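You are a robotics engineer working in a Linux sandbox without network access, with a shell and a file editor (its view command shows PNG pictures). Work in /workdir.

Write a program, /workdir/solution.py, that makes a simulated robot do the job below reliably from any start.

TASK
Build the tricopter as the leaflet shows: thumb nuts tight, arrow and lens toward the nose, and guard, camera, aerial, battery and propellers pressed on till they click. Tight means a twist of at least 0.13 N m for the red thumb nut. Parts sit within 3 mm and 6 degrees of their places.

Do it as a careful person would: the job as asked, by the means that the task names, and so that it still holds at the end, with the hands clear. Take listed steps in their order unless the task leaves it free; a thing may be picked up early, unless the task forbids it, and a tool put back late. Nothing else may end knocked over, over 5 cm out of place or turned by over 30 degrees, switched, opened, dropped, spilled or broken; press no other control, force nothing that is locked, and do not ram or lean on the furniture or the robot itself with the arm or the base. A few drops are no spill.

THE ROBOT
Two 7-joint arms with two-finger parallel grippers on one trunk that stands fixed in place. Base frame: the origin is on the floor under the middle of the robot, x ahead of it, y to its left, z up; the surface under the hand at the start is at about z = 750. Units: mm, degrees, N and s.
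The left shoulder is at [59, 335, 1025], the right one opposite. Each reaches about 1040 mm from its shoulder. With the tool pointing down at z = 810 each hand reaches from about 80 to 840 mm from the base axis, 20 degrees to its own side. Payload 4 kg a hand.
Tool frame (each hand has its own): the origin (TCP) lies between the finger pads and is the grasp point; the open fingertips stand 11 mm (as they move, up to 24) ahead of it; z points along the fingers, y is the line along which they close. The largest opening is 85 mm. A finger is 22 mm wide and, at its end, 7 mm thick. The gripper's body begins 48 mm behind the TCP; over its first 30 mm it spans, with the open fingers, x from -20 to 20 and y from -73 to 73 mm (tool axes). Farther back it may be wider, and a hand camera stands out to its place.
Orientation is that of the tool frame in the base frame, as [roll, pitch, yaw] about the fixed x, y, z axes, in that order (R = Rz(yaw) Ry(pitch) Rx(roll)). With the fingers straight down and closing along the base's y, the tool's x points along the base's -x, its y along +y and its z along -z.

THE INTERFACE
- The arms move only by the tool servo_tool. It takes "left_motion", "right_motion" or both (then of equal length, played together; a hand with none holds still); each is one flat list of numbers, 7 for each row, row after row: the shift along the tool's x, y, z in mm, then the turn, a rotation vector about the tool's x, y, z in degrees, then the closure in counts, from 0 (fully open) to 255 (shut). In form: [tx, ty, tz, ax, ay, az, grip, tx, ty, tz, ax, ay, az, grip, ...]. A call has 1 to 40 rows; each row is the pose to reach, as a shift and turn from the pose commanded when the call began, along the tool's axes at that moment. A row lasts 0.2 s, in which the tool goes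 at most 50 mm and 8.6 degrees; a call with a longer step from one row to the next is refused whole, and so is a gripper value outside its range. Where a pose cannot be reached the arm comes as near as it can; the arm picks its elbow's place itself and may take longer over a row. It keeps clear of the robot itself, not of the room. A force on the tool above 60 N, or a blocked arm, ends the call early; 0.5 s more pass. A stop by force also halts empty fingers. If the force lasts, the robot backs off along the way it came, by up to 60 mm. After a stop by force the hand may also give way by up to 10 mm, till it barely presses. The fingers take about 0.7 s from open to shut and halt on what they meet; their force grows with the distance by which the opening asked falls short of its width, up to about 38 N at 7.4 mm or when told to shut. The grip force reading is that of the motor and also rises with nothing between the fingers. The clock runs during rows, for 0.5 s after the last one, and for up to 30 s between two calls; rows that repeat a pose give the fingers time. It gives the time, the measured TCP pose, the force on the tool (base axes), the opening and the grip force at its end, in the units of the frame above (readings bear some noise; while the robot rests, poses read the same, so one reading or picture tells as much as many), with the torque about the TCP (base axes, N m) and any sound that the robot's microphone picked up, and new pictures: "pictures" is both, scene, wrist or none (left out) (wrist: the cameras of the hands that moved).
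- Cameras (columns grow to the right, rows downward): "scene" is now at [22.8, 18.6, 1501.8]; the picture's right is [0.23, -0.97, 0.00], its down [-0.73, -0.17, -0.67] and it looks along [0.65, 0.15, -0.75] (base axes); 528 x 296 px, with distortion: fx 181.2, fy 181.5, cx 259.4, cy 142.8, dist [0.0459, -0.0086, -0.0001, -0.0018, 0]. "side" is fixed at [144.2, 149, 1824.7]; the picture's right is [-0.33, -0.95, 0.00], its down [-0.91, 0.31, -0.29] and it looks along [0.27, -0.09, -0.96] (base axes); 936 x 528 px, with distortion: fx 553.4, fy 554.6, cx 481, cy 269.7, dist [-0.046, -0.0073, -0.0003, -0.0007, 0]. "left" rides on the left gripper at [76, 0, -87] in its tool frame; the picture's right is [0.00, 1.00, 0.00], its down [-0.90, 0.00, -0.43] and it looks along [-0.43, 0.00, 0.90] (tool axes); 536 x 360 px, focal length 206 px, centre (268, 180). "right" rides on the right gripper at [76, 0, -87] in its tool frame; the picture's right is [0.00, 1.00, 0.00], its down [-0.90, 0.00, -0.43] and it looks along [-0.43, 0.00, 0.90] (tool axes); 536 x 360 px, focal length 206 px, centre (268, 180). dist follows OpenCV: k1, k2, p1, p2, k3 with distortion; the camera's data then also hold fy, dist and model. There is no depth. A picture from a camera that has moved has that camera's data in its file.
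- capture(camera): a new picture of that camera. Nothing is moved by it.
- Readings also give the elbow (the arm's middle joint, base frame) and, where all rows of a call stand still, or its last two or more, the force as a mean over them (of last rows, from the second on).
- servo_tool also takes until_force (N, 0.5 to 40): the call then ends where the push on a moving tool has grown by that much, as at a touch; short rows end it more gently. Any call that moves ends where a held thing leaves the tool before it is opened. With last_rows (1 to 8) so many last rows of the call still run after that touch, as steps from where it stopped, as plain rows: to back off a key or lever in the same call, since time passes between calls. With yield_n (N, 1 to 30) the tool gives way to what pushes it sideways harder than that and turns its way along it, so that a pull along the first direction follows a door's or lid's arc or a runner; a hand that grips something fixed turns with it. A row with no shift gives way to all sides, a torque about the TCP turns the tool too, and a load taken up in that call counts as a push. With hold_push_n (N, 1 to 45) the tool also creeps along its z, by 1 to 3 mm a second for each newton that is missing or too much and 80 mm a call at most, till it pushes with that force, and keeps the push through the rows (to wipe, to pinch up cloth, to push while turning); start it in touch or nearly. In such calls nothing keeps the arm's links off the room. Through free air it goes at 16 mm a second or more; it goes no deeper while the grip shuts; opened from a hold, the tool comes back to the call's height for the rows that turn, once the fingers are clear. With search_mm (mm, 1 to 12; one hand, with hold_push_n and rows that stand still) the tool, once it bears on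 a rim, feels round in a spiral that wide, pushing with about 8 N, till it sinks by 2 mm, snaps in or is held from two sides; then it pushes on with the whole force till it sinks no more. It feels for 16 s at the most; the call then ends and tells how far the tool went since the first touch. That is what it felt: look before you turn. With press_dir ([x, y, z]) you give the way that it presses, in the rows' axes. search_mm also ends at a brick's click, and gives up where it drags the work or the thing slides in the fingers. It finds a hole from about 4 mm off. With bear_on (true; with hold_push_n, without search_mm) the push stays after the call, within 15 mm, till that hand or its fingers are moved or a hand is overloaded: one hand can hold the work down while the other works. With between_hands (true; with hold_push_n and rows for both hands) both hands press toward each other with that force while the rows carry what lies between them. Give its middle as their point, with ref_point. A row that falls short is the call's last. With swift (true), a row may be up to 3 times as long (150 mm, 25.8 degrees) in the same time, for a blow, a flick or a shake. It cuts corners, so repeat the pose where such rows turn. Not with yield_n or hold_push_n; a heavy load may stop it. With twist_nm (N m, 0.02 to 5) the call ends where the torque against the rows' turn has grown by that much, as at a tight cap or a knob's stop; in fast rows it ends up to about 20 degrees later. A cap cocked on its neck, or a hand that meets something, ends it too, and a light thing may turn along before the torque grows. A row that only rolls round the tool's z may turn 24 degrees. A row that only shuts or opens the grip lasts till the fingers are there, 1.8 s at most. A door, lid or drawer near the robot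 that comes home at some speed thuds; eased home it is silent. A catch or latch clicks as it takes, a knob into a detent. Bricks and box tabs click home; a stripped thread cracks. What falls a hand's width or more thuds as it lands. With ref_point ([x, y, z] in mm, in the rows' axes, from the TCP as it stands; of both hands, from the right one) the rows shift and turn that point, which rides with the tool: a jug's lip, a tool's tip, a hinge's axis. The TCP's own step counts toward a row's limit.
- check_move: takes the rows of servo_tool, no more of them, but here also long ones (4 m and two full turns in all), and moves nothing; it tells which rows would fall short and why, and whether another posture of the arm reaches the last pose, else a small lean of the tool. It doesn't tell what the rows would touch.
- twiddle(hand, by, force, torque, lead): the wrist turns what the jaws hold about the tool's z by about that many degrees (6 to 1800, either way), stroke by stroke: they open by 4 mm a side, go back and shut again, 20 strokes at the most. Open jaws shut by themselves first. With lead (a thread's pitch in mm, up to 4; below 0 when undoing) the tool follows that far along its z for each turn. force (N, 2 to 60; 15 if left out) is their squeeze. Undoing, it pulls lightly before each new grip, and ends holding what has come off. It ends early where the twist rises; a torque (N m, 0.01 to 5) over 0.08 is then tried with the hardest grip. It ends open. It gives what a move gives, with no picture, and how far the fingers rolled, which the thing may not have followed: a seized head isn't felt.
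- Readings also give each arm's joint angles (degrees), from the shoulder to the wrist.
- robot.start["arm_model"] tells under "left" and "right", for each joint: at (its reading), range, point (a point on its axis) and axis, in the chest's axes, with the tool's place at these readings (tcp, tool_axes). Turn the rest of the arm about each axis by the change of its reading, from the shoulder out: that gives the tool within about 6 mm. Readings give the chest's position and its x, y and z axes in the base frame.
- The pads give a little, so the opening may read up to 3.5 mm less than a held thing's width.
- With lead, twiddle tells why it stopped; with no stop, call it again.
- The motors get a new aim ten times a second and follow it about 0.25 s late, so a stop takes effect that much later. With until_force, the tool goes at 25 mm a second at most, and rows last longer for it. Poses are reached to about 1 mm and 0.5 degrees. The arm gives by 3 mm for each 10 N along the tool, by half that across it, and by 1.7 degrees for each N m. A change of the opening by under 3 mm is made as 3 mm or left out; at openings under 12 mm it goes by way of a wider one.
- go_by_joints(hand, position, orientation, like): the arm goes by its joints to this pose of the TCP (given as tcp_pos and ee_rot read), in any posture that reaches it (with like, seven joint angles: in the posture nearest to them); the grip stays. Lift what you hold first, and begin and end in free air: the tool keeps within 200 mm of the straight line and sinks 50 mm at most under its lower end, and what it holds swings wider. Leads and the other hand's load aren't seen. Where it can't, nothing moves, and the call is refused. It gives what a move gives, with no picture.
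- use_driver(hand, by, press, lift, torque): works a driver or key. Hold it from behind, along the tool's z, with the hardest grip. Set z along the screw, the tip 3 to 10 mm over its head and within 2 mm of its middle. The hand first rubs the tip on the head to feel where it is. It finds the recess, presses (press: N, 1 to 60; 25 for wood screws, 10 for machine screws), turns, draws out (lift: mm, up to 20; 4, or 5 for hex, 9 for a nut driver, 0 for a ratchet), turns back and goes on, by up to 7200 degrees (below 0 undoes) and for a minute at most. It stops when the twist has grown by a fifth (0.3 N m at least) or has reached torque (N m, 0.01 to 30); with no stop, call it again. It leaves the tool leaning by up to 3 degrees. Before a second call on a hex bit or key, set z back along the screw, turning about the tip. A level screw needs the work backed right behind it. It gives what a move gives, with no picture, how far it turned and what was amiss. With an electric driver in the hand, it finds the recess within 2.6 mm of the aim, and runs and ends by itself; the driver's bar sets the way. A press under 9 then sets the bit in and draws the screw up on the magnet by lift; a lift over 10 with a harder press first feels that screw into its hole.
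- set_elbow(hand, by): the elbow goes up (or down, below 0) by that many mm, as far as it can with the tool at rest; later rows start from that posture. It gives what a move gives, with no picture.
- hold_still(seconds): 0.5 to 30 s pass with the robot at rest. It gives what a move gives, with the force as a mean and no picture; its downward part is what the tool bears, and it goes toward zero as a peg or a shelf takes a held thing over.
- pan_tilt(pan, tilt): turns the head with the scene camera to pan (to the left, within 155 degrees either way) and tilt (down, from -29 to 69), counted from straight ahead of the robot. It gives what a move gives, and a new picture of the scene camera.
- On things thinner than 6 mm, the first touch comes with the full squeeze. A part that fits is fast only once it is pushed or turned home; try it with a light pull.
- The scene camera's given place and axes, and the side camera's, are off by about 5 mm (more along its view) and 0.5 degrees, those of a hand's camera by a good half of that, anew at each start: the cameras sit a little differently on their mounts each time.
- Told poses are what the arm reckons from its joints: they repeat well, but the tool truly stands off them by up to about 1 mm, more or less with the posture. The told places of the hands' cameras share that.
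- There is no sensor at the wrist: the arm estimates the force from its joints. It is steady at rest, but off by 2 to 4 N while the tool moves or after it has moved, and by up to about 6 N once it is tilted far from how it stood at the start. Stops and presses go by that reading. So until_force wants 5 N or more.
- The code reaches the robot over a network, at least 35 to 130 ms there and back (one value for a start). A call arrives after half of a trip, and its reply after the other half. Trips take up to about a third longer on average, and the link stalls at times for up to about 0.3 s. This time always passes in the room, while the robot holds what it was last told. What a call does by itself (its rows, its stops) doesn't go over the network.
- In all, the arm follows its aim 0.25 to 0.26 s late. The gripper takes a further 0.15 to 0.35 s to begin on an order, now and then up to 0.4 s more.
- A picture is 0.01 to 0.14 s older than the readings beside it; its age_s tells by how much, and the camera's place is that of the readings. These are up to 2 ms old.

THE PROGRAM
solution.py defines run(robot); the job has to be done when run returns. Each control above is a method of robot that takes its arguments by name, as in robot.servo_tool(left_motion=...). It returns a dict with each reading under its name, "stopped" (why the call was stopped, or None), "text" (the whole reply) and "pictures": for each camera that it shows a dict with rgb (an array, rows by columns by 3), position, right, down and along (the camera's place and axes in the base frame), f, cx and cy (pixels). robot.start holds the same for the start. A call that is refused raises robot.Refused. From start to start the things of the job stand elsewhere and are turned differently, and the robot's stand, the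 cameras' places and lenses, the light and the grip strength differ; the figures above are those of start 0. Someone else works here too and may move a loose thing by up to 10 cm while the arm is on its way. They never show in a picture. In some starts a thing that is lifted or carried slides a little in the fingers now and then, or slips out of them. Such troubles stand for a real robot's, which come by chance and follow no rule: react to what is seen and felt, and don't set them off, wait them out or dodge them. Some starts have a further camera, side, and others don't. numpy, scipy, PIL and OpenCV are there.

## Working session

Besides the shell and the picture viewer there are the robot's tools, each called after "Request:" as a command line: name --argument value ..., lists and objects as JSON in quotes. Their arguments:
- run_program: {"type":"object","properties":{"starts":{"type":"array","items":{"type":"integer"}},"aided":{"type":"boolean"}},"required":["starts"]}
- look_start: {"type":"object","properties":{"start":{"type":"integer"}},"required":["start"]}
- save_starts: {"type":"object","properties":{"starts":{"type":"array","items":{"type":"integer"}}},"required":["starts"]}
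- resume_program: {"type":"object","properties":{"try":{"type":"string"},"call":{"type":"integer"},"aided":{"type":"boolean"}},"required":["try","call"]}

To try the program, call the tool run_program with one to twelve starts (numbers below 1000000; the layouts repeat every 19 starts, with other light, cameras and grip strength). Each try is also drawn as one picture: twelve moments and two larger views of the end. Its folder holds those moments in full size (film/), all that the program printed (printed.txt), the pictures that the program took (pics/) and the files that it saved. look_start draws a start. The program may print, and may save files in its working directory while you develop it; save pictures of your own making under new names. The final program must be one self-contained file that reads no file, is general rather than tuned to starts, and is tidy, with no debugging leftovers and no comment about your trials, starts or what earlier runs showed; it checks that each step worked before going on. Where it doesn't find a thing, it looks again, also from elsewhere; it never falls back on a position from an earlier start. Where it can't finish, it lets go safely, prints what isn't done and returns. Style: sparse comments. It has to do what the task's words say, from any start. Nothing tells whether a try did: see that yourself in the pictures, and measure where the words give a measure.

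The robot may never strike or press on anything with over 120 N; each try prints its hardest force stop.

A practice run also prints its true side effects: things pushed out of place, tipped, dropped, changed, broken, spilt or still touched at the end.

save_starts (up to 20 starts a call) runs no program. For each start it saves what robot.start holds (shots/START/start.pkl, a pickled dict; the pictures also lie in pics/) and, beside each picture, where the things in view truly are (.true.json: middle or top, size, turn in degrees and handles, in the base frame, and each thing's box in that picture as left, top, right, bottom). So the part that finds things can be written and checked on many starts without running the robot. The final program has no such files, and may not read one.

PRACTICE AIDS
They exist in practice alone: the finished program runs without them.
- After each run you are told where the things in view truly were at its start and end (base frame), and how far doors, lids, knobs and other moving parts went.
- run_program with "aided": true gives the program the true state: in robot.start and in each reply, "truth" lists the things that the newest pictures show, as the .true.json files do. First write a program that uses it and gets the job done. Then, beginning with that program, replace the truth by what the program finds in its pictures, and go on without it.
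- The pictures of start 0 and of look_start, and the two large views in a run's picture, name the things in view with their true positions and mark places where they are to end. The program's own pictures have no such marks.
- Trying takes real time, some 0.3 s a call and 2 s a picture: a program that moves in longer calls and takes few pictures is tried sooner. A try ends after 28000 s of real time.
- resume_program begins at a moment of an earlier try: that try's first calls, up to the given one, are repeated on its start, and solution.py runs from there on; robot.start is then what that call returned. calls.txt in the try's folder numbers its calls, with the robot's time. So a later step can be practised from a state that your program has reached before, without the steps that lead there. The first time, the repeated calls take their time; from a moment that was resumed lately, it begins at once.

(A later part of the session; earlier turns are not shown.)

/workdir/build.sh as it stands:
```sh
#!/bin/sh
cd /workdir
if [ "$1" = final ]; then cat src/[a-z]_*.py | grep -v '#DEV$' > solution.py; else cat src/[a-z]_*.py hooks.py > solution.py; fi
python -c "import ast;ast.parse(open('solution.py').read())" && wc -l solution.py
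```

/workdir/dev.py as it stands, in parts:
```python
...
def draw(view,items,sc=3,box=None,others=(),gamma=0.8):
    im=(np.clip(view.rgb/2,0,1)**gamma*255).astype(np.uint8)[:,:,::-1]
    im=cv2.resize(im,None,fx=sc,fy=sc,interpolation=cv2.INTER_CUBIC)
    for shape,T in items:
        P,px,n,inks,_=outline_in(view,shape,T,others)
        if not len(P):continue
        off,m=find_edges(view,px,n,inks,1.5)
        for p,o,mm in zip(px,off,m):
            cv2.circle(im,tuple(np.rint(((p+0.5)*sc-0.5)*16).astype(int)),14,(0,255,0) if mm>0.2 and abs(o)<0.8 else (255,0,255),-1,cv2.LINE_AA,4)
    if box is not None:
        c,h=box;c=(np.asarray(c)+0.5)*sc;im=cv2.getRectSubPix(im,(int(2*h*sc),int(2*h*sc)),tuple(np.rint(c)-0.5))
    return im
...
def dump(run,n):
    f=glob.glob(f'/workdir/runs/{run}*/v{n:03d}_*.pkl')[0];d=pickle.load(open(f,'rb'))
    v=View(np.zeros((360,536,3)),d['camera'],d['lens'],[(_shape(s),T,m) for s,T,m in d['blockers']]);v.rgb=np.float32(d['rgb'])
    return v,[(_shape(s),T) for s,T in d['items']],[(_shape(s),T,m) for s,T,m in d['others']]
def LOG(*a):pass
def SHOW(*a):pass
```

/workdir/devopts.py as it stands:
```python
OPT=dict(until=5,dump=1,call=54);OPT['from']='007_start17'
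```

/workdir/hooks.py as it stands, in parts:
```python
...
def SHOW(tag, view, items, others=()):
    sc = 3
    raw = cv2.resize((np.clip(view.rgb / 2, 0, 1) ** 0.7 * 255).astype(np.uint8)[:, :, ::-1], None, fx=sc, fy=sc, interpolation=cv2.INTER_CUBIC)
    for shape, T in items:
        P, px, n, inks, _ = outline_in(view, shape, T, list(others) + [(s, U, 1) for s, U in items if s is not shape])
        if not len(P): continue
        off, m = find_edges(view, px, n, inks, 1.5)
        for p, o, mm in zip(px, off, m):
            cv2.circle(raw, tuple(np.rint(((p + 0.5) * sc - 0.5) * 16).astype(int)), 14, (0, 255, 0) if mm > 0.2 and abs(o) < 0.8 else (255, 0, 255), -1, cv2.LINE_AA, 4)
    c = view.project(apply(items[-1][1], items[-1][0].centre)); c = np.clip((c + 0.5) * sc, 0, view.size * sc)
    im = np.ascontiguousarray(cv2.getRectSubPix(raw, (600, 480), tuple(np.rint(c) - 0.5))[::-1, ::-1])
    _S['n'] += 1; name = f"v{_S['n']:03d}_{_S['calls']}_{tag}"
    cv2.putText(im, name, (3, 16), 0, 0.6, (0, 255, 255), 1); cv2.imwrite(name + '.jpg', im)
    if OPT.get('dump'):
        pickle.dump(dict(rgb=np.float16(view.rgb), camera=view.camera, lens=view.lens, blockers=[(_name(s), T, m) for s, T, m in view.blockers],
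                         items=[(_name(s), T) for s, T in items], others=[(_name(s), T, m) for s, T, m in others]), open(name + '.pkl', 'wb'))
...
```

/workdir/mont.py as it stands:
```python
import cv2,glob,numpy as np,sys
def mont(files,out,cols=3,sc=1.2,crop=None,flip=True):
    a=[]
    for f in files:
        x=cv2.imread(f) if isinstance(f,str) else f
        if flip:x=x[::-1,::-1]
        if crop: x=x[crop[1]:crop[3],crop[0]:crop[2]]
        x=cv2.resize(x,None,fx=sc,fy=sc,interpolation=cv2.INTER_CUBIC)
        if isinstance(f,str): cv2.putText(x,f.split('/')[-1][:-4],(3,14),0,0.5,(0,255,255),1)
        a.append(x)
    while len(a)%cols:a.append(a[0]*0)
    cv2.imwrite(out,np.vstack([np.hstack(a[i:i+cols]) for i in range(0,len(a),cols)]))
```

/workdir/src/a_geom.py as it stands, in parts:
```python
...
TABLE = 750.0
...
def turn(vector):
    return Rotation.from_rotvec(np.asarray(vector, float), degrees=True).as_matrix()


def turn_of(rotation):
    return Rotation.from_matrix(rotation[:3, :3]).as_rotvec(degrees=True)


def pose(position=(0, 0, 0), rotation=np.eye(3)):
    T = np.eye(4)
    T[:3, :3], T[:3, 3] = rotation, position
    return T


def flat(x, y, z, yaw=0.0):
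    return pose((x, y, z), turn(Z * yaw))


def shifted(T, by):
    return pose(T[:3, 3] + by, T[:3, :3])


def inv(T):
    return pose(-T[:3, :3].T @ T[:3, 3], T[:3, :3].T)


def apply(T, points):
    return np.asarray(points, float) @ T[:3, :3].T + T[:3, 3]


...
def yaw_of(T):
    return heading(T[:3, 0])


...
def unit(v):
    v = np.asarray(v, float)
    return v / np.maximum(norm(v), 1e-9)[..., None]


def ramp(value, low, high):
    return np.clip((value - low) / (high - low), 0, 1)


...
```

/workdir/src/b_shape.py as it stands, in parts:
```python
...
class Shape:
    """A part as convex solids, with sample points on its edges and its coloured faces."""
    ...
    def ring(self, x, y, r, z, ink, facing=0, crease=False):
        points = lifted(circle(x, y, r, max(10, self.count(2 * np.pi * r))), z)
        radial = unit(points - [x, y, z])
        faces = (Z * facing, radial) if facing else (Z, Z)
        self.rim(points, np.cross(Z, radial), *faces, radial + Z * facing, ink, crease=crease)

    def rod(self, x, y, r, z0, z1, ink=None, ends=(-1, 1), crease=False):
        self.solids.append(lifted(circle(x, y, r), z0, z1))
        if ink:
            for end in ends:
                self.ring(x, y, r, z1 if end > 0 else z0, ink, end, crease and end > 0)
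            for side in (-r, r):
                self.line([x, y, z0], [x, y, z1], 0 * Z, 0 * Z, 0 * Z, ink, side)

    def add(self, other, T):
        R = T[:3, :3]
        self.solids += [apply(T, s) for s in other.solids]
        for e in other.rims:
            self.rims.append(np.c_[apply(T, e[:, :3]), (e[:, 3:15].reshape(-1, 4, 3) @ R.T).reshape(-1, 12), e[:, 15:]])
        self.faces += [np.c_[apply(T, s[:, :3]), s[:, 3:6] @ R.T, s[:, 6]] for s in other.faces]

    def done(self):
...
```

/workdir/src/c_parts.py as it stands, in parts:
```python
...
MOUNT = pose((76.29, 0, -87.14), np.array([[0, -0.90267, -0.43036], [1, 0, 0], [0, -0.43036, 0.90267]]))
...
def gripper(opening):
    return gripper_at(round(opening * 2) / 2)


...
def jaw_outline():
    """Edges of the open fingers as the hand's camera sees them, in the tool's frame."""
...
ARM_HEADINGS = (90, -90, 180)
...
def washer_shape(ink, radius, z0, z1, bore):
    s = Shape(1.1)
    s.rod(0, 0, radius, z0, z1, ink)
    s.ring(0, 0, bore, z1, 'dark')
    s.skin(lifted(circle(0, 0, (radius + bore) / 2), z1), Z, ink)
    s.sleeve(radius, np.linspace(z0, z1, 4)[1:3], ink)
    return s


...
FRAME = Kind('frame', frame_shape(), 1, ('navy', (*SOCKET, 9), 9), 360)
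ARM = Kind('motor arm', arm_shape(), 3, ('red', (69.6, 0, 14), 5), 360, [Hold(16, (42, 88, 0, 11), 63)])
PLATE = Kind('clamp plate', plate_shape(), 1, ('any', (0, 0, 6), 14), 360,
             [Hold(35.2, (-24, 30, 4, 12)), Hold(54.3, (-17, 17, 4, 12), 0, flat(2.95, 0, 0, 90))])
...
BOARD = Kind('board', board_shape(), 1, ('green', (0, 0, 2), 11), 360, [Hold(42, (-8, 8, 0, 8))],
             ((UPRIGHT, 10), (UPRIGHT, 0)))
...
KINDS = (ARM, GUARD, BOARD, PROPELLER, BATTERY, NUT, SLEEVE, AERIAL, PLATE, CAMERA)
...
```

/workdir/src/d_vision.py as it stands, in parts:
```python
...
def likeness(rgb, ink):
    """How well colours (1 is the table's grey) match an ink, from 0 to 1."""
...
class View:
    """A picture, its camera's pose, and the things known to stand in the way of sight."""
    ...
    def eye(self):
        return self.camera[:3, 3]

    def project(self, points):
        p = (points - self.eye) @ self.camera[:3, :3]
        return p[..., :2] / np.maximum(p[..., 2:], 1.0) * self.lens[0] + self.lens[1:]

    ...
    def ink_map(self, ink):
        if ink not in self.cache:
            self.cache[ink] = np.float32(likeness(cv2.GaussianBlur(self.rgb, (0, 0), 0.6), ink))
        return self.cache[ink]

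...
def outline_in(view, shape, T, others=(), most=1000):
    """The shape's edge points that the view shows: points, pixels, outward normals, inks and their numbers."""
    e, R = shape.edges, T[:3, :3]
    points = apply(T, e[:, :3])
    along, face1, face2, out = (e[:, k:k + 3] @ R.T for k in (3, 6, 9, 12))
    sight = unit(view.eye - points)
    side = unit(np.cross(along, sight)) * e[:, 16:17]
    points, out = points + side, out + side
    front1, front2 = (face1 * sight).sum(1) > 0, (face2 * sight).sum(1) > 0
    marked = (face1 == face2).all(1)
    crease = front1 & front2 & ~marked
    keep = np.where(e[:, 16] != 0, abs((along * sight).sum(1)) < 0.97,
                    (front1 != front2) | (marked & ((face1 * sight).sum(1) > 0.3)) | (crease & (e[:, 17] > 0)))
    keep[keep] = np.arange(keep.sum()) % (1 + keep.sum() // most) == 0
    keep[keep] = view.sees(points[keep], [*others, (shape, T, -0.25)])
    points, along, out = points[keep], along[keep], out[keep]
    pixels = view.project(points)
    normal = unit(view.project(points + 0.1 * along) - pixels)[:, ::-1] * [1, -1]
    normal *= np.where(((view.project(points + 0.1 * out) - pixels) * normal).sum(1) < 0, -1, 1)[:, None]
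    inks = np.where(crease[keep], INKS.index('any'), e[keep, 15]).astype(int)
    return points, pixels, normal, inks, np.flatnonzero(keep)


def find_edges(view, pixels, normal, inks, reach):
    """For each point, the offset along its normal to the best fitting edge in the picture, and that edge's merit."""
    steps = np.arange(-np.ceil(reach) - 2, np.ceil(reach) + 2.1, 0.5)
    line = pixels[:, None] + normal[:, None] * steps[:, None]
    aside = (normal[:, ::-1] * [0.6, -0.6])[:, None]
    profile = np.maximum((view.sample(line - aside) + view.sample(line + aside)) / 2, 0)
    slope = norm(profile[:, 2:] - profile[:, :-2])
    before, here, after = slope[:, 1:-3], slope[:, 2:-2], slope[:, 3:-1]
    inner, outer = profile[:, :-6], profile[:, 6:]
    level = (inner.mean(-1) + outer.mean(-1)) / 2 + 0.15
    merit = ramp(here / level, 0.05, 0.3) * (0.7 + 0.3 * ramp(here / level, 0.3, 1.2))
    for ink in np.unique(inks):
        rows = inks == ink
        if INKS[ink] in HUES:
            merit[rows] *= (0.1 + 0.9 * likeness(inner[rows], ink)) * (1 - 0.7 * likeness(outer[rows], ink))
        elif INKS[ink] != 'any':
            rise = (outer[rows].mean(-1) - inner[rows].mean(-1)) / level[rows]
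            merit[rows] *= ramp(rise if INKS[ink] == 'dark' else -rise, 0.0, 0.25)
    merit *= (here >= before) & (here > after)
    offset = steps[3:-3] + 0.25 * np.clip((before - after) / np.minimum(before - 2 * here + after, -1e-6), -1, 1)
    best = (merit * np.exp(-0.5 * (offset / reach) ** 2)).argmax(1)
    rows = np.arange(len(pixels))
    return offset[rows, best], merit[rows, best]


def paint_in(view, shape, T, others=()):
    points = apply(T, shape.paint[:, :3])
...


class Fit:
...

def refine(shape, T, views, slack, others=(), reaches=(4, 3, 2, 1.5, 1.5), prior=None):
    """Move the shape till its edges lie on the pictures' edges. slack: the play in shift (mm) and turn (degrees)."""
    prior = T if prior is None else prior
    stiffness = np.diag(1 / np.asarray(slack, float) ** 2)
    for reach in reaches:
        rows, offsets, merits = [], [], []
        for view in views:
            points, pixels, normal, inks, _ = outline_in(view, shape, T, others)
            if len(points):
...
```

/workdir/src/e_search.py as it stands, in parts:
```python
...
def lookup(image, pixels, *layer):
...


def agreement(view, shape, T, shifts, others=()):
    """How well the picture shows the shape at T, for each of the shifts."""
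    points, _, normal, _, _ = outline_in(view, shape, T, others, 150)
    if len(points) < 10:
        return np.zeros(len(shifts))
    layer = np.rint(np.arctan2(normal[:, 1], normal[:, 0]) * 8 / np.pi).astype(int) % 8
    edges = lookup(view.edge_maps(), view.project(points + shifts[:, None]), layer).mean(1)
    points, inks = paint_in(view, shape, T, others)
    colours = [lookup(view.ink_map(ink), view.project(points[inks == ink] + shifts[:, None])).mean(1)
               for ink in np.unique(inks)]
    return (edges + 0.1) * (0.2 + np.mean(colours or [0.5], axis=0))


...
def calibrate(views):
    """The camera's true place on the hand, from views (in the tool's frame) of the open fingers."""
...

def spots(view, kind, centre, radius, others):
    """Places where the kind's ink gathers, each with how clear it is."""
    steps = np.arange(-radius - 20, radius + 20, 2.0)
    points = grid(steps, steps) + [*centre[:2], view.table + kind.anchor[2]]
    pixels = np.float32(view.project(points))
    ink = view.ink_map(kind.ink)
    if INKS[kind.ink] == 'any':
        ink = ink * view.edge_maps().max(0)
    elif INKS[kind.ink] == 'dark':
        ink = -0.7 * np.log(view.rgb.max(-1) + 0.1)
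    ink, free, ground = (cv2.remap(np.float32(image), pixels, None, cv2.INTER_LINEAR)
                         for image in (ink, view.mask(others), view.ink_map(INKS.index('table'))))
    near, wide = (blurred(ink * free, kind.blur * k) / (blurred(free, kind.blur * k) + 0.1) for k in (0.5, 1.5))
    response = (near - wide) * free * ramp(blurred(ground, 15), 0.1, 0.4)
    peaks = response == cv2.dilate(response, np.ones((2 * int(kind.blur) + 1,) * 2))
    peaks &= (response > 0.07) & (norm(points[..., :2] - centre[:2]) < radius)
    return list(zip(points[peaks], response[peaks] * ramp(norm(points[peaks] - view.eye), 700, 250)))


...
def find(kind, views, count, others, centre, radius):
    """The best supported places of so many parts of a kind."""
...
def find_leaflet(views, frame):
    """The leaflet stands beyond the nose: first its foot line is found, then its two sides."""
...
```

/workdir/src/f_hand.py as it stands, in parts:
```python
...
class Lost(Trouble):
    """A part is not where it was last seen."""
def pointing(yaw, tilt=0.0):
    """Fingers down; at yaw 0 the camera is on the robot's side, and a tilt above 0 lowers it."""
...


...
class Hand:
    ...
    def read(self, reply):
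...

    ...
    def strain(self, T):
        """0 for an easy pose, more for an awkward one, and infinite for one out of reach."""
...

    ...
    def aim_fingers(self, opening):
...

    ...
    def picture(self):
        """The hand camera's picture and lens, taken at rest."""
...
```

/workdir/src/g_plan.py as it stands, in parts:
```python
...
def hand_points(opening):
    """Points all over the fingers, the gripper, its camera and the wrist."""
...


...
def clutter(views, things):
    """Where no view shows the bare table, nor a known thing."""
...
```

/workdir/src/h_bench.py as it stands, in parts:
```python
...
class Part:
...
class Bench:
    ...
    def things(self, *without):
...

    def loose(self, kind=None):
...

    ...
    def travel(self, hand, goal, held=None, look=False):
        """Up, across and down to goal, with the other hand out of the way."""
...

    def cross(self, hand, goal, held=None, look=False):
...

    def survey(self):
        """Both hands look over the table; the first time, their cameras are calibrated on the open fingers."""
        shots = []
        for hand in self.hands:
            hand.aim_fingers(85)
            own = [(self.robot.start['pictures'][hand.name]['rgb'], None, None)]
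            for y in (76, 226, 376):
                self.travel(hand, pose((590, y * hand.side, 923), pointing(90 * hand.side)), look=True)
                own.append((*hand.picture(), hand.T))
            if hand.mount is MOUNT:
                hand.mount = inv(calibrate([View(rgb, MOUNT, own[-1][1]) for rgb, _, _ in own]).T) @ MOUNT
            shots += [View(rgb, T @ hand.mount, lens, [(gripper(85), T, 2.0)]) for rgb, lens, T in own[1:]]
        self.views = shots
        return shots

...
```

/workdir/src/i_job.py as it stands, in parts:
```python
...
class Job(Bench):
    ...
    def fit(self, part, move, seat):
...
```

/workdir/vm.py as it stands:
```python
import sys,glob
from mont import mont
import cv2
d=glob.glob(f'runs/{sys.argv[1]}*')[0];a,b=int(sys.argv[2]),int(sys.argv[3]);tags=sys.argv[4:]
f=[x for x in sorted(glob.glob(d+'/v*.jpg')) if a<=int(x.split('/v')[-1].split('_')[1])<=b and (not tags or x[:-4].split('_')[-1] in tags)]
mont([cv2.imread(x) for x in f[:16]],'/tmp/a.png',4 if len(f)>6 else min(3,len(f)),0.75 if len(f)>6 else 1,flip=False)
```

View /tmp/a.png

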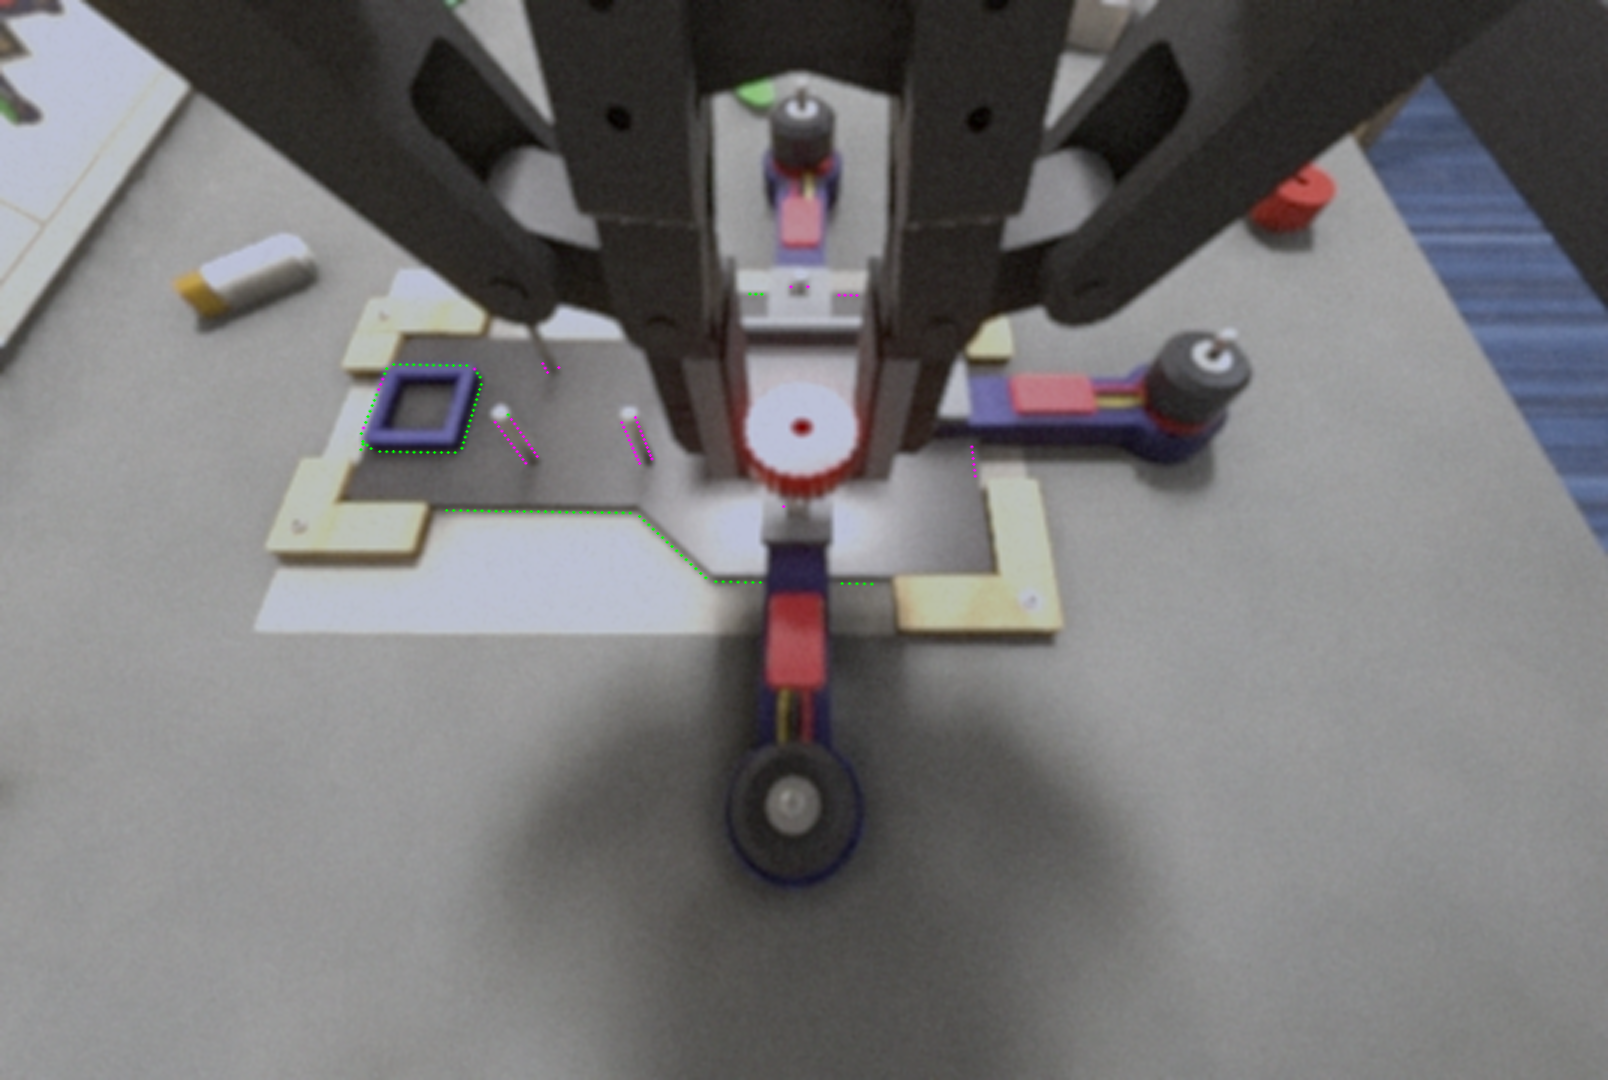

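```bash
cd /workdir && python - <<'E'
p='src/d_vision.py';s=open(p).read()
a=s.index("def refine(")
s=s[:a]+'''def edge_terms(view, shape, T, others, reach):
    """The shape's edge points in the view, the pixels each moves by per mm, its offset from an edge, and the merit."""
    points, pixels, normal, inks = outline_in(view, shape, T, others)
    if not len(points):
        return points, points, np.zeros(0), np.zeros(0)
    gain = np.stack([((view.project(points + 0.01 * a) - pixels) * normal).sum(1) / 0.01 for a in (X, Y, Z)], 1)
    return points, gain, *find_edges(view, pixels, normal, inks, reach)


def levers(points, gain, pivot):
    return np.c_[gain, np.radians(np.cross(points - pivot, gain))]


def drift_of(T, prior):
    return np.r_[T[:3, 3] - prior[:3, 3], turn_of(T[:3, :3] @ prior[:3, :3].T)]


def nudged(T, step):
    return pose(T[:3, 3] + step[:3], turn(step[3:]) @ T[:3, :3])


def robust_step(terms, slack, drift, reach):
    """The step that best closes the offsets, its spread, and the share of the points that then lie on an edge."""
    J, offset, merit = map(np.concatenate, zip(*terms))
    stiffness, step = np.diag(1 / np.asarray(slack, float) ** 2), np.zeros(len(slack))
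    for width in (reach, reach / 2, reach / 3, reach / 3):
        weight = merit / (1 + ((offset - J @ step) / width) ** 2) ** 2
        firmness = J.T @ (J * weight[:, None]) + stiffness
        step = np.linalg.solve(firmness, J.T @ (weight * offset) - stiffness @ drift)
    hits = ramp(merit, 0.05, 0.4) * ramp(abs(offset - J @ step), 1.3, 0.6)
    return step, np.sqrt(np.diag(np.linalg.inv(firmness))), hits


def refine(shape, T, views, slack, others=(), reaches=(4, 3, 2, 1.5, 1.5), prior=None):
    """Move the shape till its edges lie on the pictures' edges. slack: the play in shift (mm) and turn (degrees)."""
    prior = T if prior is None else prior
    for reach in reaches:
        terms = [edge_terms(view, shape, T, others, reach) for view in views]
        terms = [(levers(points, gain, T[:3, 3]), offset, merit) for points, gain, offset, merit in terms]
        step, spread, hits = robust_step(terms, slack, drift_of(T, prior), reach)
        if not len(hits):
            return Fit(T)
        T = nudged(T, step)
    colours = []
    for view in views:
        points, inks = paint_in(view, shape, T, others)
        colours += [lookup(view.ink_map(ink), view.project(points[inks == ink])).mean() for ink in np.unique(inks)]
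    return Fit(T, hits.mean(), np.mean(colours or [1.0]), len(hits), spread)
'''
s=s.replace("    return points, pixels, normal, inks, np.flatnonzero(keep)","    return points, pixels, normal, inks")
s=s.replace("points, pixels, outward normals, inks and their numbers.","points, pixels, outward normals and inks.")
s=s.replace('''            merit[rows] *= (0.1 + 0.9 * likeness(inner[rows], ink)) * (1 - 0.7 * likeness(outer[rows], ink))''',
'''            glare = 0.5 * ramp(inner[rows].min(-1), 1.2, 1.5) * (inner[rows].mean(-1) > outer[rows].mean(-1))
            merit[rows] *= ((0.1 + 0.9 * np.maximum(likeness(inner[rows], ink), glare))
                            * (1 - 0.7 * likeness(outer[rows], ink)))''')
open(p,'w').write(s)

p='src/e_search.py';s=open(p).read()
s=s.replace("points, _, normal, _, _ = outline_in","points, _, normal, _ = outline_in")
a=s.index("def spots(")
s=s[:a]+'''def calibrate_finely(shots, mount, frame):
    """The camera's place on the hand and the frame's on the table, from shots that show the frame and the fingers."""
    outline, level = jaw_outline(), flat(*frame[:2, 3], TABLE, yaw_of(frame))
    views = [View(rgb, tool @ mount, lens, [(gripper(85), tool, 2.0)]) for rgb, lens, tool in shots]
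    bare = [View(rgb, mount, lens) for rgb, lens, _ in shots]
    for reach in (5, 4, 3, 2, 1.5, 1.5):
        terms = []
        for view, plain, (_, _, tool) in zip(views, bare, shots):
            view.camera, plain.camera = tool @ mount, mount
            points, gain, offset, merit = edge_terms(view, FRAME.shape, frame, (), reach)
            own = -levers(apply(inv(tool), points), gain @ tool[:3, :3], mount[:3, 3])
            terms.append((np.c_[own, levers(points, gain, frame[:3, 3])], offset, merit))
            points, gain, offset, merit = edge_terms(plain, outline, np.eye(4), (), reach)
            own = -levers(points, gain, mount[:3, 3])
            terms.append((np.c_[own, 0 * own], offset, 0.15 * merit))
        step, _, hits = robust_step(terms, (5, 5, 5, 0.5, 0.5, 0.5, 5, 5, 0.15, 0.1, 0.1, 3),
                                    np.r_[drift_of(mount, MOUNT), drift_of(frame, level)], reach)
        mount, frame = nudged(mount, step[:6]), nudged(frame, step[6:])
    LOG('fine', drift_of(mount, MOUNT), 'frame', drift_of(frame, np.eye(4)), _)  #DEV
    for view in views:  #DEV
        LOG('  ', round(refine(FRAME.shape, frame, [view], (.01,) * 6, reaches=(1.5,)).score, 2), drift_of(refine(FRAME.shape, frame, [view], (2, 2, 2, .1, .1, 2)).T, frame))  #DEV
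        SHOW('calib', view, [(FRAME.shape, frame)])  #DEV
    return mount, frame


'''+s[a:]
open(p,'w').write(s)

p='src/c_parts.py';s=open(p).read()
s=s.replace("    s.rod(0, 0, radius, z0, z1, ink)\n    s.ring(0, 0, bore, z1, 'dark')","    s.rod(0, 0, radius, z0, z1, ink, crease=True)\n    s.ring(0, 0, bore, z1, 'dark')")
open(p,'w').write(s)

p='src/h_bench.py';s=open(p).read()
a=s.index("    def survey(self):")
s=s[:a]+'''    def shoot(self, hand, T):
        hand.aim_fingers(85)
        self.travel(hand, T, look=True)
        return *hand.picture(), hand.T

    def vantage(self, hand, point, yaws, distance=160):
        """The easiest pose, with one of these yaws, from which the hand's camera has the point in plain sight."""
        relief, options = self.relief(), []
        for yaw, tilt in itertools.product(yaws, (0, -15, 15, -30, 30)):
            R = pointing(yaw, tilt)
            T = pose(point - R @ (MOUNT[:3, 3] + distance * unit([-0.36, 0, 1])), R)
            lack = max(0, relief.lack(apply(T, hand_points(85))))
            options.append((hand.strain(shifted(T, Z * lack)) + abs(tilt) / 20 + lack / 20, shifted(T, Z * lack)))
        return min(options, key=lambda option: option[0])

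    def survey(self):
        """Each hand's shots of its side of the table."""
        return {hand: [self.shoot(hand, pose((590, y * hand.side, 923), pointing(90 * hand.side)))
                       for y in (76, 226, 376)] for hand in self.hands}

    def set_up(self, shots):
        """Calibrate the hands' cameras, and find the frame and the leaflet."""
        for hand, own in shots.items():
            pictures = [self.robot.start['pictures'][hand.name]['rgb']] + [rgb for rgb, _, _ in own]
            hand.mount = inv(calibrate([View(rgb, MOUNT, own[0][1]) for rgb in pictures]).T) @ MOUNT
            LOG('rough', drift_of(hand.mount, MOUNT))  #DEV
        views = views_of(shots)
        fits = find(FRAME, views[::3], 1, [], np.array([650, 0, TABLE]), 250)
        if not fits or fits[0].score < 0.4:
            raise Lost('the frame was not found')
        self.frame = fits[0].T
        self.leaflet = find_leaflet(views, self.frame).T
        for hand in self.hands[::-1]:
            poses = [self.vantage(hand, apply(self.frame, (30, 0, 3)), np.array([0, -20, 20]) + yaw * hand.side)
                     for yaw in (90, 0, -90)]
            close = [self.shoot(hand, T) for cost, T in poses if np.isfinite(cost)]
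            hand.mount, self.frame = calibrate_finely(close, hand.mount, self.frame)

    def take_stock(self):
        shots = self.survey()
        if self.frame is None:
            self.set_up(shots)
        views, middle = views_of(shots), np.array([600, 0, TABLE])
        self.parts = [part for part in self.parts if part.seat]
        for kind in KINDS:
            count = kind.count - sum(part.kind is kind for part in self.parts)
            if count:
                self.parts += [Part(kind, fit.T) for fit in find(kind, views, count, self.things(), middle, 560)]
        for board in self.loose(BOARD):
            if not self.blocks and board.T[2, 3] > TABLE + 5:
                self.blocks.append(flat(*board.T[:2, 3], TABLE))
        self.unknown = clutter(views, self.things())


def views_of(shots):
    return [View(rgb, T @ hand.mount, lens, [(gripper(85), T, 2.0)]) for hand in shots for rgb, lens, T in shots[hand]]
'''
open(p,'w').write(s)
for p in('hooks.py','dev.py'):
    s=open(p).read();s=s.replace("P, px, n, inks, _ = outline_in","P, px, n, inks = outline_in").replace("P,px,n,inks,_=outline_in","P,px,n,inks=outline_in");open(p,'w').write(s)
E
echo "OPT=dict(until=0,dump=1)" > devopts.py; ./build.sh
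```

```text
1648 solution.py
```

Request:
run_program --starts '[17,7,13,2]'

```text
start 17: the program ran to its end; ended at 75 s after 18 calls; force stops 0; side effects: none; picture: runs/009_start17/film.png
truly, at the start (base frame, mm): motor arm middle [500.0, 298.0, 768.0], turned 177.0 degrees; motor arm middle [413.0, 104.0, 768.0], turned -96.0 degrees; motor arm middle [548.0, 179.0, 768.0], turned -144.0 degrees; clamp plate middle [669.0, 223.0, 756.0], turned -178.0 degrees; damper sleeve middle [736.0, 84.0, 756.0], turned 116.0 degrees; damper sleeve middle [634.0, 140.0, 756.0], turned 38.0 degrees; damper sleeve middle [692.0, -391.0, 756.0], turned -9.0 degrees; damper sleeve middle [428.0, -167.0, 756.0], turned -69.0 degrees; flight board middle [725.0, -232.0, 764.0], turned -122.0 degrees; red thumb nut middle [383.0, -110.0, 757.0], turned 171.0 degrees; red thumb nut middle [426.0, 203.0, 757.0], turned -54.0 degrees; red thumb nut middle [727.0, -161.0, 757.0], turned -22.0 degrees; board guard middle [639.0, -330.0, 760.0], turned -139.0 degrees; small camera middle [499.0, -153.0, 760.0], turned 139.0 degrees; flight battery middle [422.0, -243.0, 759.0], turned 154.0 degrees; stub aerial middle [731.0, -74.0, 756.0], turned -143.0 degrees
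truly, at the end (base frame, mm): motor arm middle [500.0, 298.0, 768.0], turned 177.0 degrees; motor arm middle [413.0, 104.0, 768.0], turned -96.0 degrees; motor arm middle [548.0, 179.0, 768.0], turned -144.0 degrees; clamp plate middle [669.0, 223.0, 756.0], turned -178.0 degrees; damper sleeve middle [736.0, 84.0, 756.0], turned 116.0 degrees; damper sleeve middle [634.0, 140.0, 756.0], turned 38.0 degrees; damper sleeve middle [692.0, -391.0, 756.0], turned -9.0 degrees; damper sleeve middle [428.0, -167.0, 756.0], turned -69.0 degrees; flight board middle [725.0, -232.0, 764.0], turned -122.0 degrees; red thumb nut middle [383.0, -110.0, 757.0], turned 171.0 degrees; red thumb nut middle [426.0, 203.0, 757.0], turned -54.0 degrees; red thumb nut middle [727.0, -161.0, 757.0], turned -22.0 degrees; board guard middle [639.0, -330.0, 760.0], turned -139.0 degrees; small camera middle [499.0, -153.0, 760.0], turned 139.0 degrees; flight battery middle [422.0, -243.0, 759.0], turned 154.0 degrees; stub aerial middle [731.0, -74.0, 756.0], turned -143.0 degrees

start 7: the program ran to its end; ended at 74 s after 18 calls; force stops 0; side effects: none; picture: runs/009_start7/film.png
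truly, at the start (base frame, mm): motor arm middle [379.0, 227.0, 768.0], turned 98.0 degrees; motor arm middle [427.0, 368.0, 768.0], turned -76.0 degrees; motor arm middle [566.0, 222.0, 768.0], turned 107.0 degrees; clamp plate middle [694.0, 227.0, 756.0], turned 73.0 degrees; damper sleeve middle [564.0, -138.0, 756.0], turned 58.0 degrees; damper sleeve middle [754.0, -84.0, 756.0], turned -162.0 degrees; damper sleeve middle [762.0, 312.0, 756.0], turned 10.0 degrees; damper sleeve middle [694.0, -122.0, 756.0], turned 85.0 degrees; flight board middle [568.0, -48.0, 764.0], turned -111.0 degrees; red thumb nut middle [585.0, 365.0, 757.0], turned -139.0 degrees; red thumb nut middle [467.0, 233.0, 757.0], turned 115.0 degrees; red thumb nut middle [656.0, 385.0, 757.0], turned -107.0 degrees; board guard middle [643.0, -46.0, 760.0], turned -16.0 degrees; small camera middle [476.0, -41.0, 760.0], turned 23.0 degrees; flight battery middle [513.0, -207.0, 759.0], turned -110.0 degrees; stub aerial middle [442.0, 49.0, 756.0], turned -84.0 degrees
truly, at the end (base frame, mm): motor arm middle [379.0, 227.0, 768.0], turned 98.0 degrees; motor arm middle [427.0, 368.0, 768.0], turned -76.0 degrees; motor arm middle [566.0, 222.0, 768.0], turned 107.0 degrees; clamp plate middle [694.0, 227.0, 756.0], turned 73.0 degrees; damper sleeve middle [564.0, -138.0, 756.0], turned 58.0 degrees; damper sleeve middle [754.0, -84.0, 756.0], turned -162.0 degrees; damper sleeve middle [762.0, 312.0, 756.0], turned 10.0 degrees; damper sleeve middle [694.0, -122.0, 756.0], turned 85.0 degrees; flight board middle [568.0, -48.0, 764.0], turned -111.0 degrees; red thumb nut middle [585.0, 365.0, 757.0], turned -139.0 degrees; red thumb nut middle [467.0, 233.0, 757.0], turned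 115.0 degrees; red thumb nut middle [656.0, 385.0, 757.0], turned -107.0 degrees; board guard middle [643.0, -46.0, 760.0], turned -16.0 degrees; small camera middle [476.0, -41.0, 760.0], turned 23.0 degrees; flight battery middle [513.0, -207.0, 759.0], turned -110.0 degrees; stub aerial middle [442.0, 49.0, 756.0], turned -84.0 degrees

start 13: the program ran to its end; ended at 77 s after 18 calls; force stops 0; side effects: none; picture: runs/009_start13/film.png
truly, at the start (base frame, mm): motor arm middle [421.0, 263.0, 768.0], turned -171.0 degrees; motor arm middle [497.0, 410.0, 768.0], turned -67.0 degrees; motor arm middle [582.0, 273.0, 768.0], turned -88.0 degrees; clamp plate middle [718.0, 388.0, 756.0], turned -156.0 degrees; damper sleeve middle [713.0, 271.0, 756.0], turned 83.0 degrees; damper sleeve middle [442.0, -201.0, 756.0], turned -118.0 degrees; damper sleeve middle [657.0, 296.0, 756.0], turned 26.0 degrees; damper sleeve middle [503.0, 32.0, 756.0], turned 96.0 degrees; flight board middle [741.0, -1.0, 764.0], turned -54.0 degrees; red thumb nut middle [764.0, 293.0, 757.0], turned 3.0 degrees; red thumb nut middle [629.0, 378.0, 757.0], turned 128.0 degrees; red thumb nut middle [521.0, 226.0, 757.0], turned -180.0 degrees; board guard middle [636.0, -206.0, 760.0], turned -68.0 degrees; small camera middle [386.0, -210.0, 760.0], turned 118.0 degrees; flight battery middle [582.0, 9.0, 759.0], turned -162.0 degrees; stub aerial middle [457.0, -40.0, 756.0], turned -47.0 degrees
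truly, at the end (base frame, mm): motor arm middle [421.0, 263.0, 768.0], turned -171.0 degrees; motor arm middle [497.0, 410.0, 768.0], turned -67.0 degrees; motor arm middle [582.0, 273.0, 768.0], turned -88.0 degrees; clamp plate middle [718.0, 388.0, 756.0], turned -156.0 degrees; damper sleeve middle [713.0, 271.0, 756.0], turned 83.0 degrees; damper sleeve middle [442.0, -201.0, 756.0], turned -118.0 degrees; damper sleeve middle [657.0, 296.0, 756.0], turned 26.0 degrees; damper sleeve middle [503.0, 32.0, 756.0], turned 96.0 degrees; flight board middle [741.0, -1.0, 764.0], turned -54.0 degrees; red thumb nut middle [764.0, 293.0, 757.0], turned 3.0 degrees; red thumb nut middle [629.0, 378.0, 757.0], turned 128.0 degrees; red thumb nut middle [521.0, 226.0, 757.0], turned -180.0 degrees; board guard middle [636.0, -206.0, 760.0], turned -68.0 degrees; small camera middle [386.0, -210.0, 760.0], turned 118.0 degrees; flight battery middle [582.0, 9.0, 759.0], turned -162.0 degrees; stub aerial middle [457.0, -40.0, 756.0], turned -47.0 degrees

start 2: the program ran to its end; ended at 74 s after 18 calls; force stops 0; side effects: none; picture: runs/009_start2/film.png
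truly, at the start (base frame, mm): motor arm middle [547.0, 185.0, 768.0], turned 173.0 degrees; motor arm middle [487.0, 314.0, 768.0], turned -73.0 degrees; motor arm middle [413.0, 197.0, 768.0], turned -18.0 degrees; clamp plate middle [607.0, 363.0, 756.0], turned 180.0 degrees; damper sleeve middle [457.0, 8.0, 756.0], turned 167.0 degrees; damper sleeve middle [711.0, -124.0, 756.0], turned 140.0 degrees; damper sleeve middle [602.0, 268.0, 756.0], turned -66.0 degrees; damper sleeve middle [719.0, -196.0, 756.0], turned 25.0 degrees; flight board middle [651.0, -85.0, 764.0], turned -110.0 degrees; red thumb nut middle [418.0, 318.0, 757.0], turned -101.0 degrees; red thumb nut middle [681.0, 259.0, 757.0], turned -113.0 degrees; red thumb nut middle [694.0, 356.0, 757.0], turned 141.0 degrees; board guard middle [649.0, -208.0, 760.0], turned 176.0 degrees; small camera middle [808.0, -249.0, 760.0], turned 123.0 degrees; flight battery middle [564.0, -129.0, 759.0], turned -79.0 degrees; stub aerial middle [636.0, -11.0, 756.0], turned 82.0 degrees
truly, at the end (base frame, mm): motor arm middle [547.0, 185.0, 768.0], turned 173.0 degrees; motor arm middle [487.0, 314.0, 768.0], turned -73.0 degrees; motor arm middle [413.0, 197.0, 768.0], turned -18.0 degrees; clamp plate middle [607.0, 363.0, 756.0], turned 180.0 degrees; damper sleeve middle [457.0, 8.0, 756.0], turned 167.0 degrees; damper sleeve middle [711.0, -124.0, 756.0], turned 140.0 degrees; damper sleeve middle [719.0, -196.0, 756.0], turned 25.0 degrees; flight board middle [651.0, -85.0, 764.0], turned -110.0 degrees; red thumb nut middle [418.0, 318.0, 757.0], turned -101.0 degrees; red thumb nut middle [681.0, 259.0, 757.0], turned -113.0 degrees; red thumb nut middle [694.0, 356.0, 757.0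], turned 141.0 degrees; board guard middle [649.0, -208.0, 760.0], turned 176.0 degrees; small camera middle [808.0, -249.0, 760.0], turned 123.0 degrees; flight battery middle [564.0, -129.0, 759.0], turned -79.0 degrees; stub aerial middle [636.0, -11.0, 756.0], turned 82.0 degrees; green propeller middle [544.0, -56.0, 757.0], turned 169.0 degrees
```

```bash
cd /workdir && for s in 17 7 13 2; do echo $s; grep -v '^ *\[[ -][0-9]' runs/009_start$s/log.txt | sed 's/\[\[.*//' | cut -c1-150; done; python vm.py 009_start17 0 99
```

```text
17
[8 26s] rough [-5.18  1.19  7.75 -0.14  0.61  0.07]
[8 26s] rough [-2.24 -0.22  3.45  0.16 -0.22 -0.07]
[12 48s] fine [-2.26 -0.45  3.63  0.12 -0.28 -0.13] frame [551.75 -20.33 750.15   0.01  -0.02  -0.32] [0.16 0.25 0.09 0.06 0.06 0.12 0.07 0.09 0.11 0.
[12 48s]    0.54 [-0.02 -0.06  0.23  0.01  0.01  0.02]
[12 48s]    0.68 [-0.09  0.14  0.2   0.01  0.   -0.12]
[12 48s]    0.83 [ 0.07 -0.04  0.18 -0.01 -0.01  0.21]
[18 75s] fine [-4.82  1.76  8.41 -0.02  0.31  0.3 ] frame [551.02 -20.14 750.11  -0.01  -0.04  -0.24] [0.18 0.32 0.13 0.08 0.07 0.14 0.05 0.09 0.12 0.
[18 75s]    0.92 [ 0.03  0.    0.24 -0.01 -0.01  0.06]
[18 75s]    0.85 [-0.09 -0.03 -0.24  0.01  0.01  0.06]
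[18 75s]    0.59 [ 0.    0.04  0.57  0.01  0.02 -0.02]
[18 75s] CHECKPOINT 0 real 150
7
[8 26s] rough [ 0.73 -1.04 -1.12  0.15 -0.26  0.33]
[8 26s] rough [ 0.08 -0.12  1.27  0.07  0.04  0.01]
[12 48s] fine [ 0.05 -0.14  1.29  0.05  0.04  0.02] frame [550.82  80.05 750.12   0.04  -0.02  -0.05] [0.12 0.16 0.07 0.04 0.05 0.08 0.05 0.07 0.11 0.
[12 48s]    0.57 [ 0.09 -0.    0.02 -0.    0.01  0.01]
[12 48s]    0.76 [-0.06 -0.02 -0.01  0.02  0.01 -0.06]
[12 48s]    0.91 [-0.02 -0.    0.26 -0.    0.03  0.06]
[18 74s] fine [ 0.62 -1.04 -1.21  0.13 -0.1   0.34] frame [550.2   79.35 750.08  -0.01  -0.01  -0.01] [0.14 0.19 0.08 0.05 0.06 0.09 0.06 0.08 0.11 0.
[18 74s]    0.85 [ 0.    0.22  0.04 -0.01  0.01  0.11]
[18 74s]    0.86 [-0.18 -0.04 -0.35  0.02  0.01 -0.01]
[18 74s]    0.52 [ 0.07 -0.04  0.13 -0.    0.01  0.02]
[18 74s] CHECKPOINT 0 real 150
13
[8 26s] rough [ 0.06  2.03  1.09 -0.62 -0.1  -0.09]
[8 26s] rough [-1.15 -1.1   0.51  0.17 -0.06  0.14]
[12 51s] fine [-1.13 -1.11  0.31  0.07  0.05  0.18] frame [550.47 130.29 749.87  -0.01  -0.    -0.27] [0.13 0.21 0.08 0.06 0.06 0.1  0.07 0.09 0.12 0.
[12 51s]    0.56 [ 0.12 -0.07 -0.23  0.    0.   -0.01]
[12 51s]    0.59 [-0.13  0.01 -0.97  0.01  0.02 -0.15]
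[12 51s]    0.82 [ 0.04  0.28 -0.42 -0.01  0.02  0.14]
[18 77s] fine [-0.02  2.4   1.18 -0.51 -0.08  0.01] frame [550.28 129.33 750.07   0.    -0.04  -0.09] [0.12 0.22 0.07 0.05 0.05 0.09 0.05 0.07 0.1  0.
[18 77s]    0.95 [-0.07  0.04  0.16 -0.01  0.02  0.04]
[18 77s]    0.88 [ 0.   -0.19  0.08  0.02  0.02  0.09]
[18 77s]    0.61 [ 0.12  0.08 -0.01 -0.   -0.   -0.07]
[18 77s] CHECKPOINT 0 real 151
2
[8 26s] rough [-0.04 -2.06 -0.49  0.08  0.25  0.24]
[8 26s] rough [ 2.08 -0.38 -2.46  0.16 -0.49  0.04]
[12 49s] fine [ 1.98 -0.34 -2.57  0.19 -0.39  0.05] frame [550.94  80.21 750.02   0.03   0.     0.03] [0.13 0.19 0.08 0.05 0.05 0.09 0.06 0.08 0.11 0.
[12 49s]    0.55 [ 0.02 -0.03 -0.04  0.01  0.01  0.02]
[12 49s]    0.76 [-0.01  0.08  0.05  0.02  0.01 -0.13]
[12 49s]    0.89 [ 0.01 -0.01  0.02 -0.01  0.01  0.13]
[18 74s] fine [-0.14 -1.94 -0.46  0.13  0.33  0.27] frame [550.94  79.93 750.34   0.02  -0.04  -0.07] [0.12 0.19 0.08 0.05 0.05 0.09 0.05 0.07 0.11 0.
[18 74s]    0.96 [ 0.03 -0.02  0.11  0.    0.02  0.03]
[18 74s]    0.92 [-0.08 -0.07  0.32  0.02  0.02  0.04]
[18 74s]    0.58 [-0.01  0.05  0.32  0.    0.03 -0.04]
[18 74s] CHECKPOINT 0 real 148
```

View /tmp/a.png

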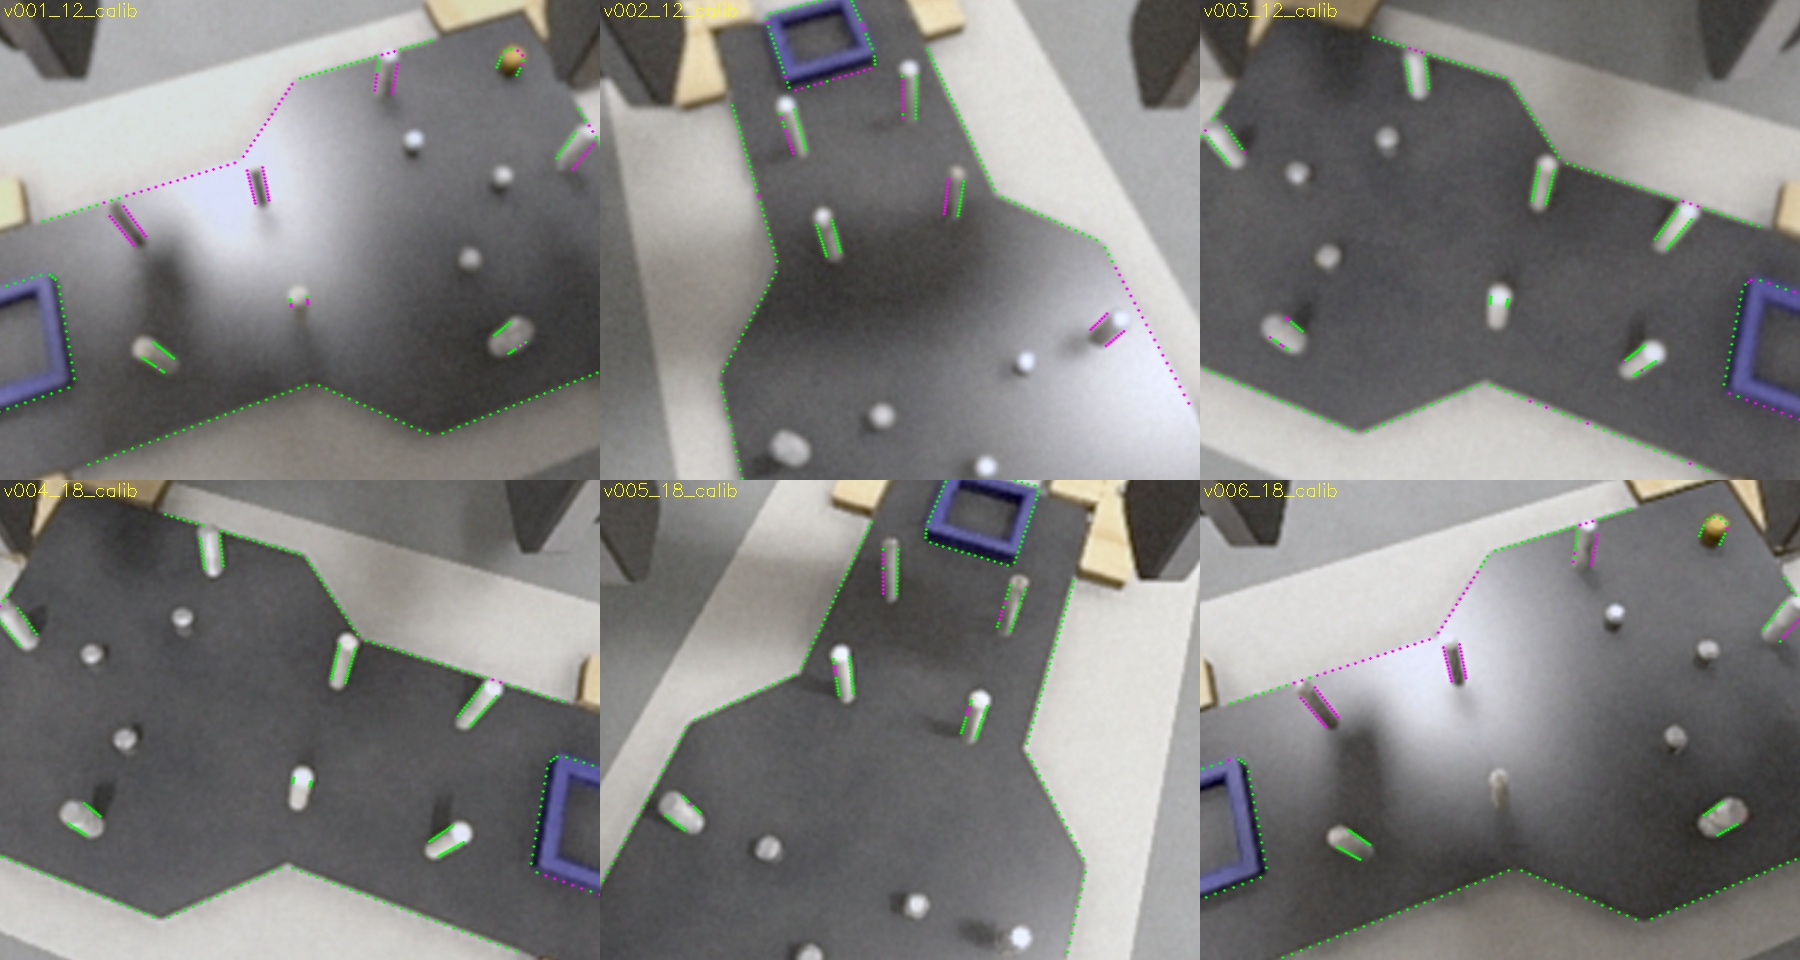

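```bash
cd /workdir && cat > t12.py <<'E'
exec(open('dev.py').read())
v,it,ot=dump('008',4);F=it[0][1]
F0=flat(551.75,-20.33,750.15,-0.32)
ot=ot+[(*it[1],1)]
def comp(items):
    s=Shape()
    for sh,T in items:s.add(sh,T)
    return s.done()
C=comp([(FRAME.shape,np.eye(4)),(PLATE.shape,flat(0,0,11.1))]+[(ARM.shape,flat(0,0,0,a)) for a in ARM_HEADINGS])
ims=[]
for name,sh,o,sl in(('frame',FRAME.shape,ot,(2,2,.6,.2,.2,2)),('frame z',FRAME.shape,ot,(2,2,3,.2,.2,2)),('comp',C,ot[-1:],(2,2,.6,.2,.2,2)),('comp z',C,ot[-1:],(2,2,3,.3,.3,2))):
    f=refine(sh,F0,[v],sl,o);print(name,round(f.score,2),f.count,drift_of(f.T,F0),f.spread)
    ims.append(draw(v,[(sh,f.T)],3,None,o)[::-1,::-1][50:750,200:1300])
mont([ims[0],ims[3]],'/tmp/a.png',1,1,flip=False)
print(v.camera)
E
python t12.py
```

```text
frame 0.54 176 [ 0.94  0.27  0.06 -0.01  0.   -0.57] [0.39 0.41 0.51 0.2  0.18 0.22]
frame z 0.53 180 [ 0.73  0.49  0.48 -0.02  0.02 -0.56] [0.55 0.59 0.9  0.2  0.19 0.22]
comp 0.44 497 [ 0.66 -0.65  0.4  -0.    0.03  0.02] [0.13 0.17 0.25 0.17 0.13 0.08]
comp z 0.45 496 [ 0.66 -0.58  0.64  0.    0.08 -0.01] [0.13 0.18 0.27 0.22 0.15 0.08]
[[  1.     0.    -0.   551.09]
 [ -0.    -0.9   -0.43  89.77]
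 [ -0.     0.43  -0.9  901.14]
 [  0.     0.     0.     1.  ]]
```

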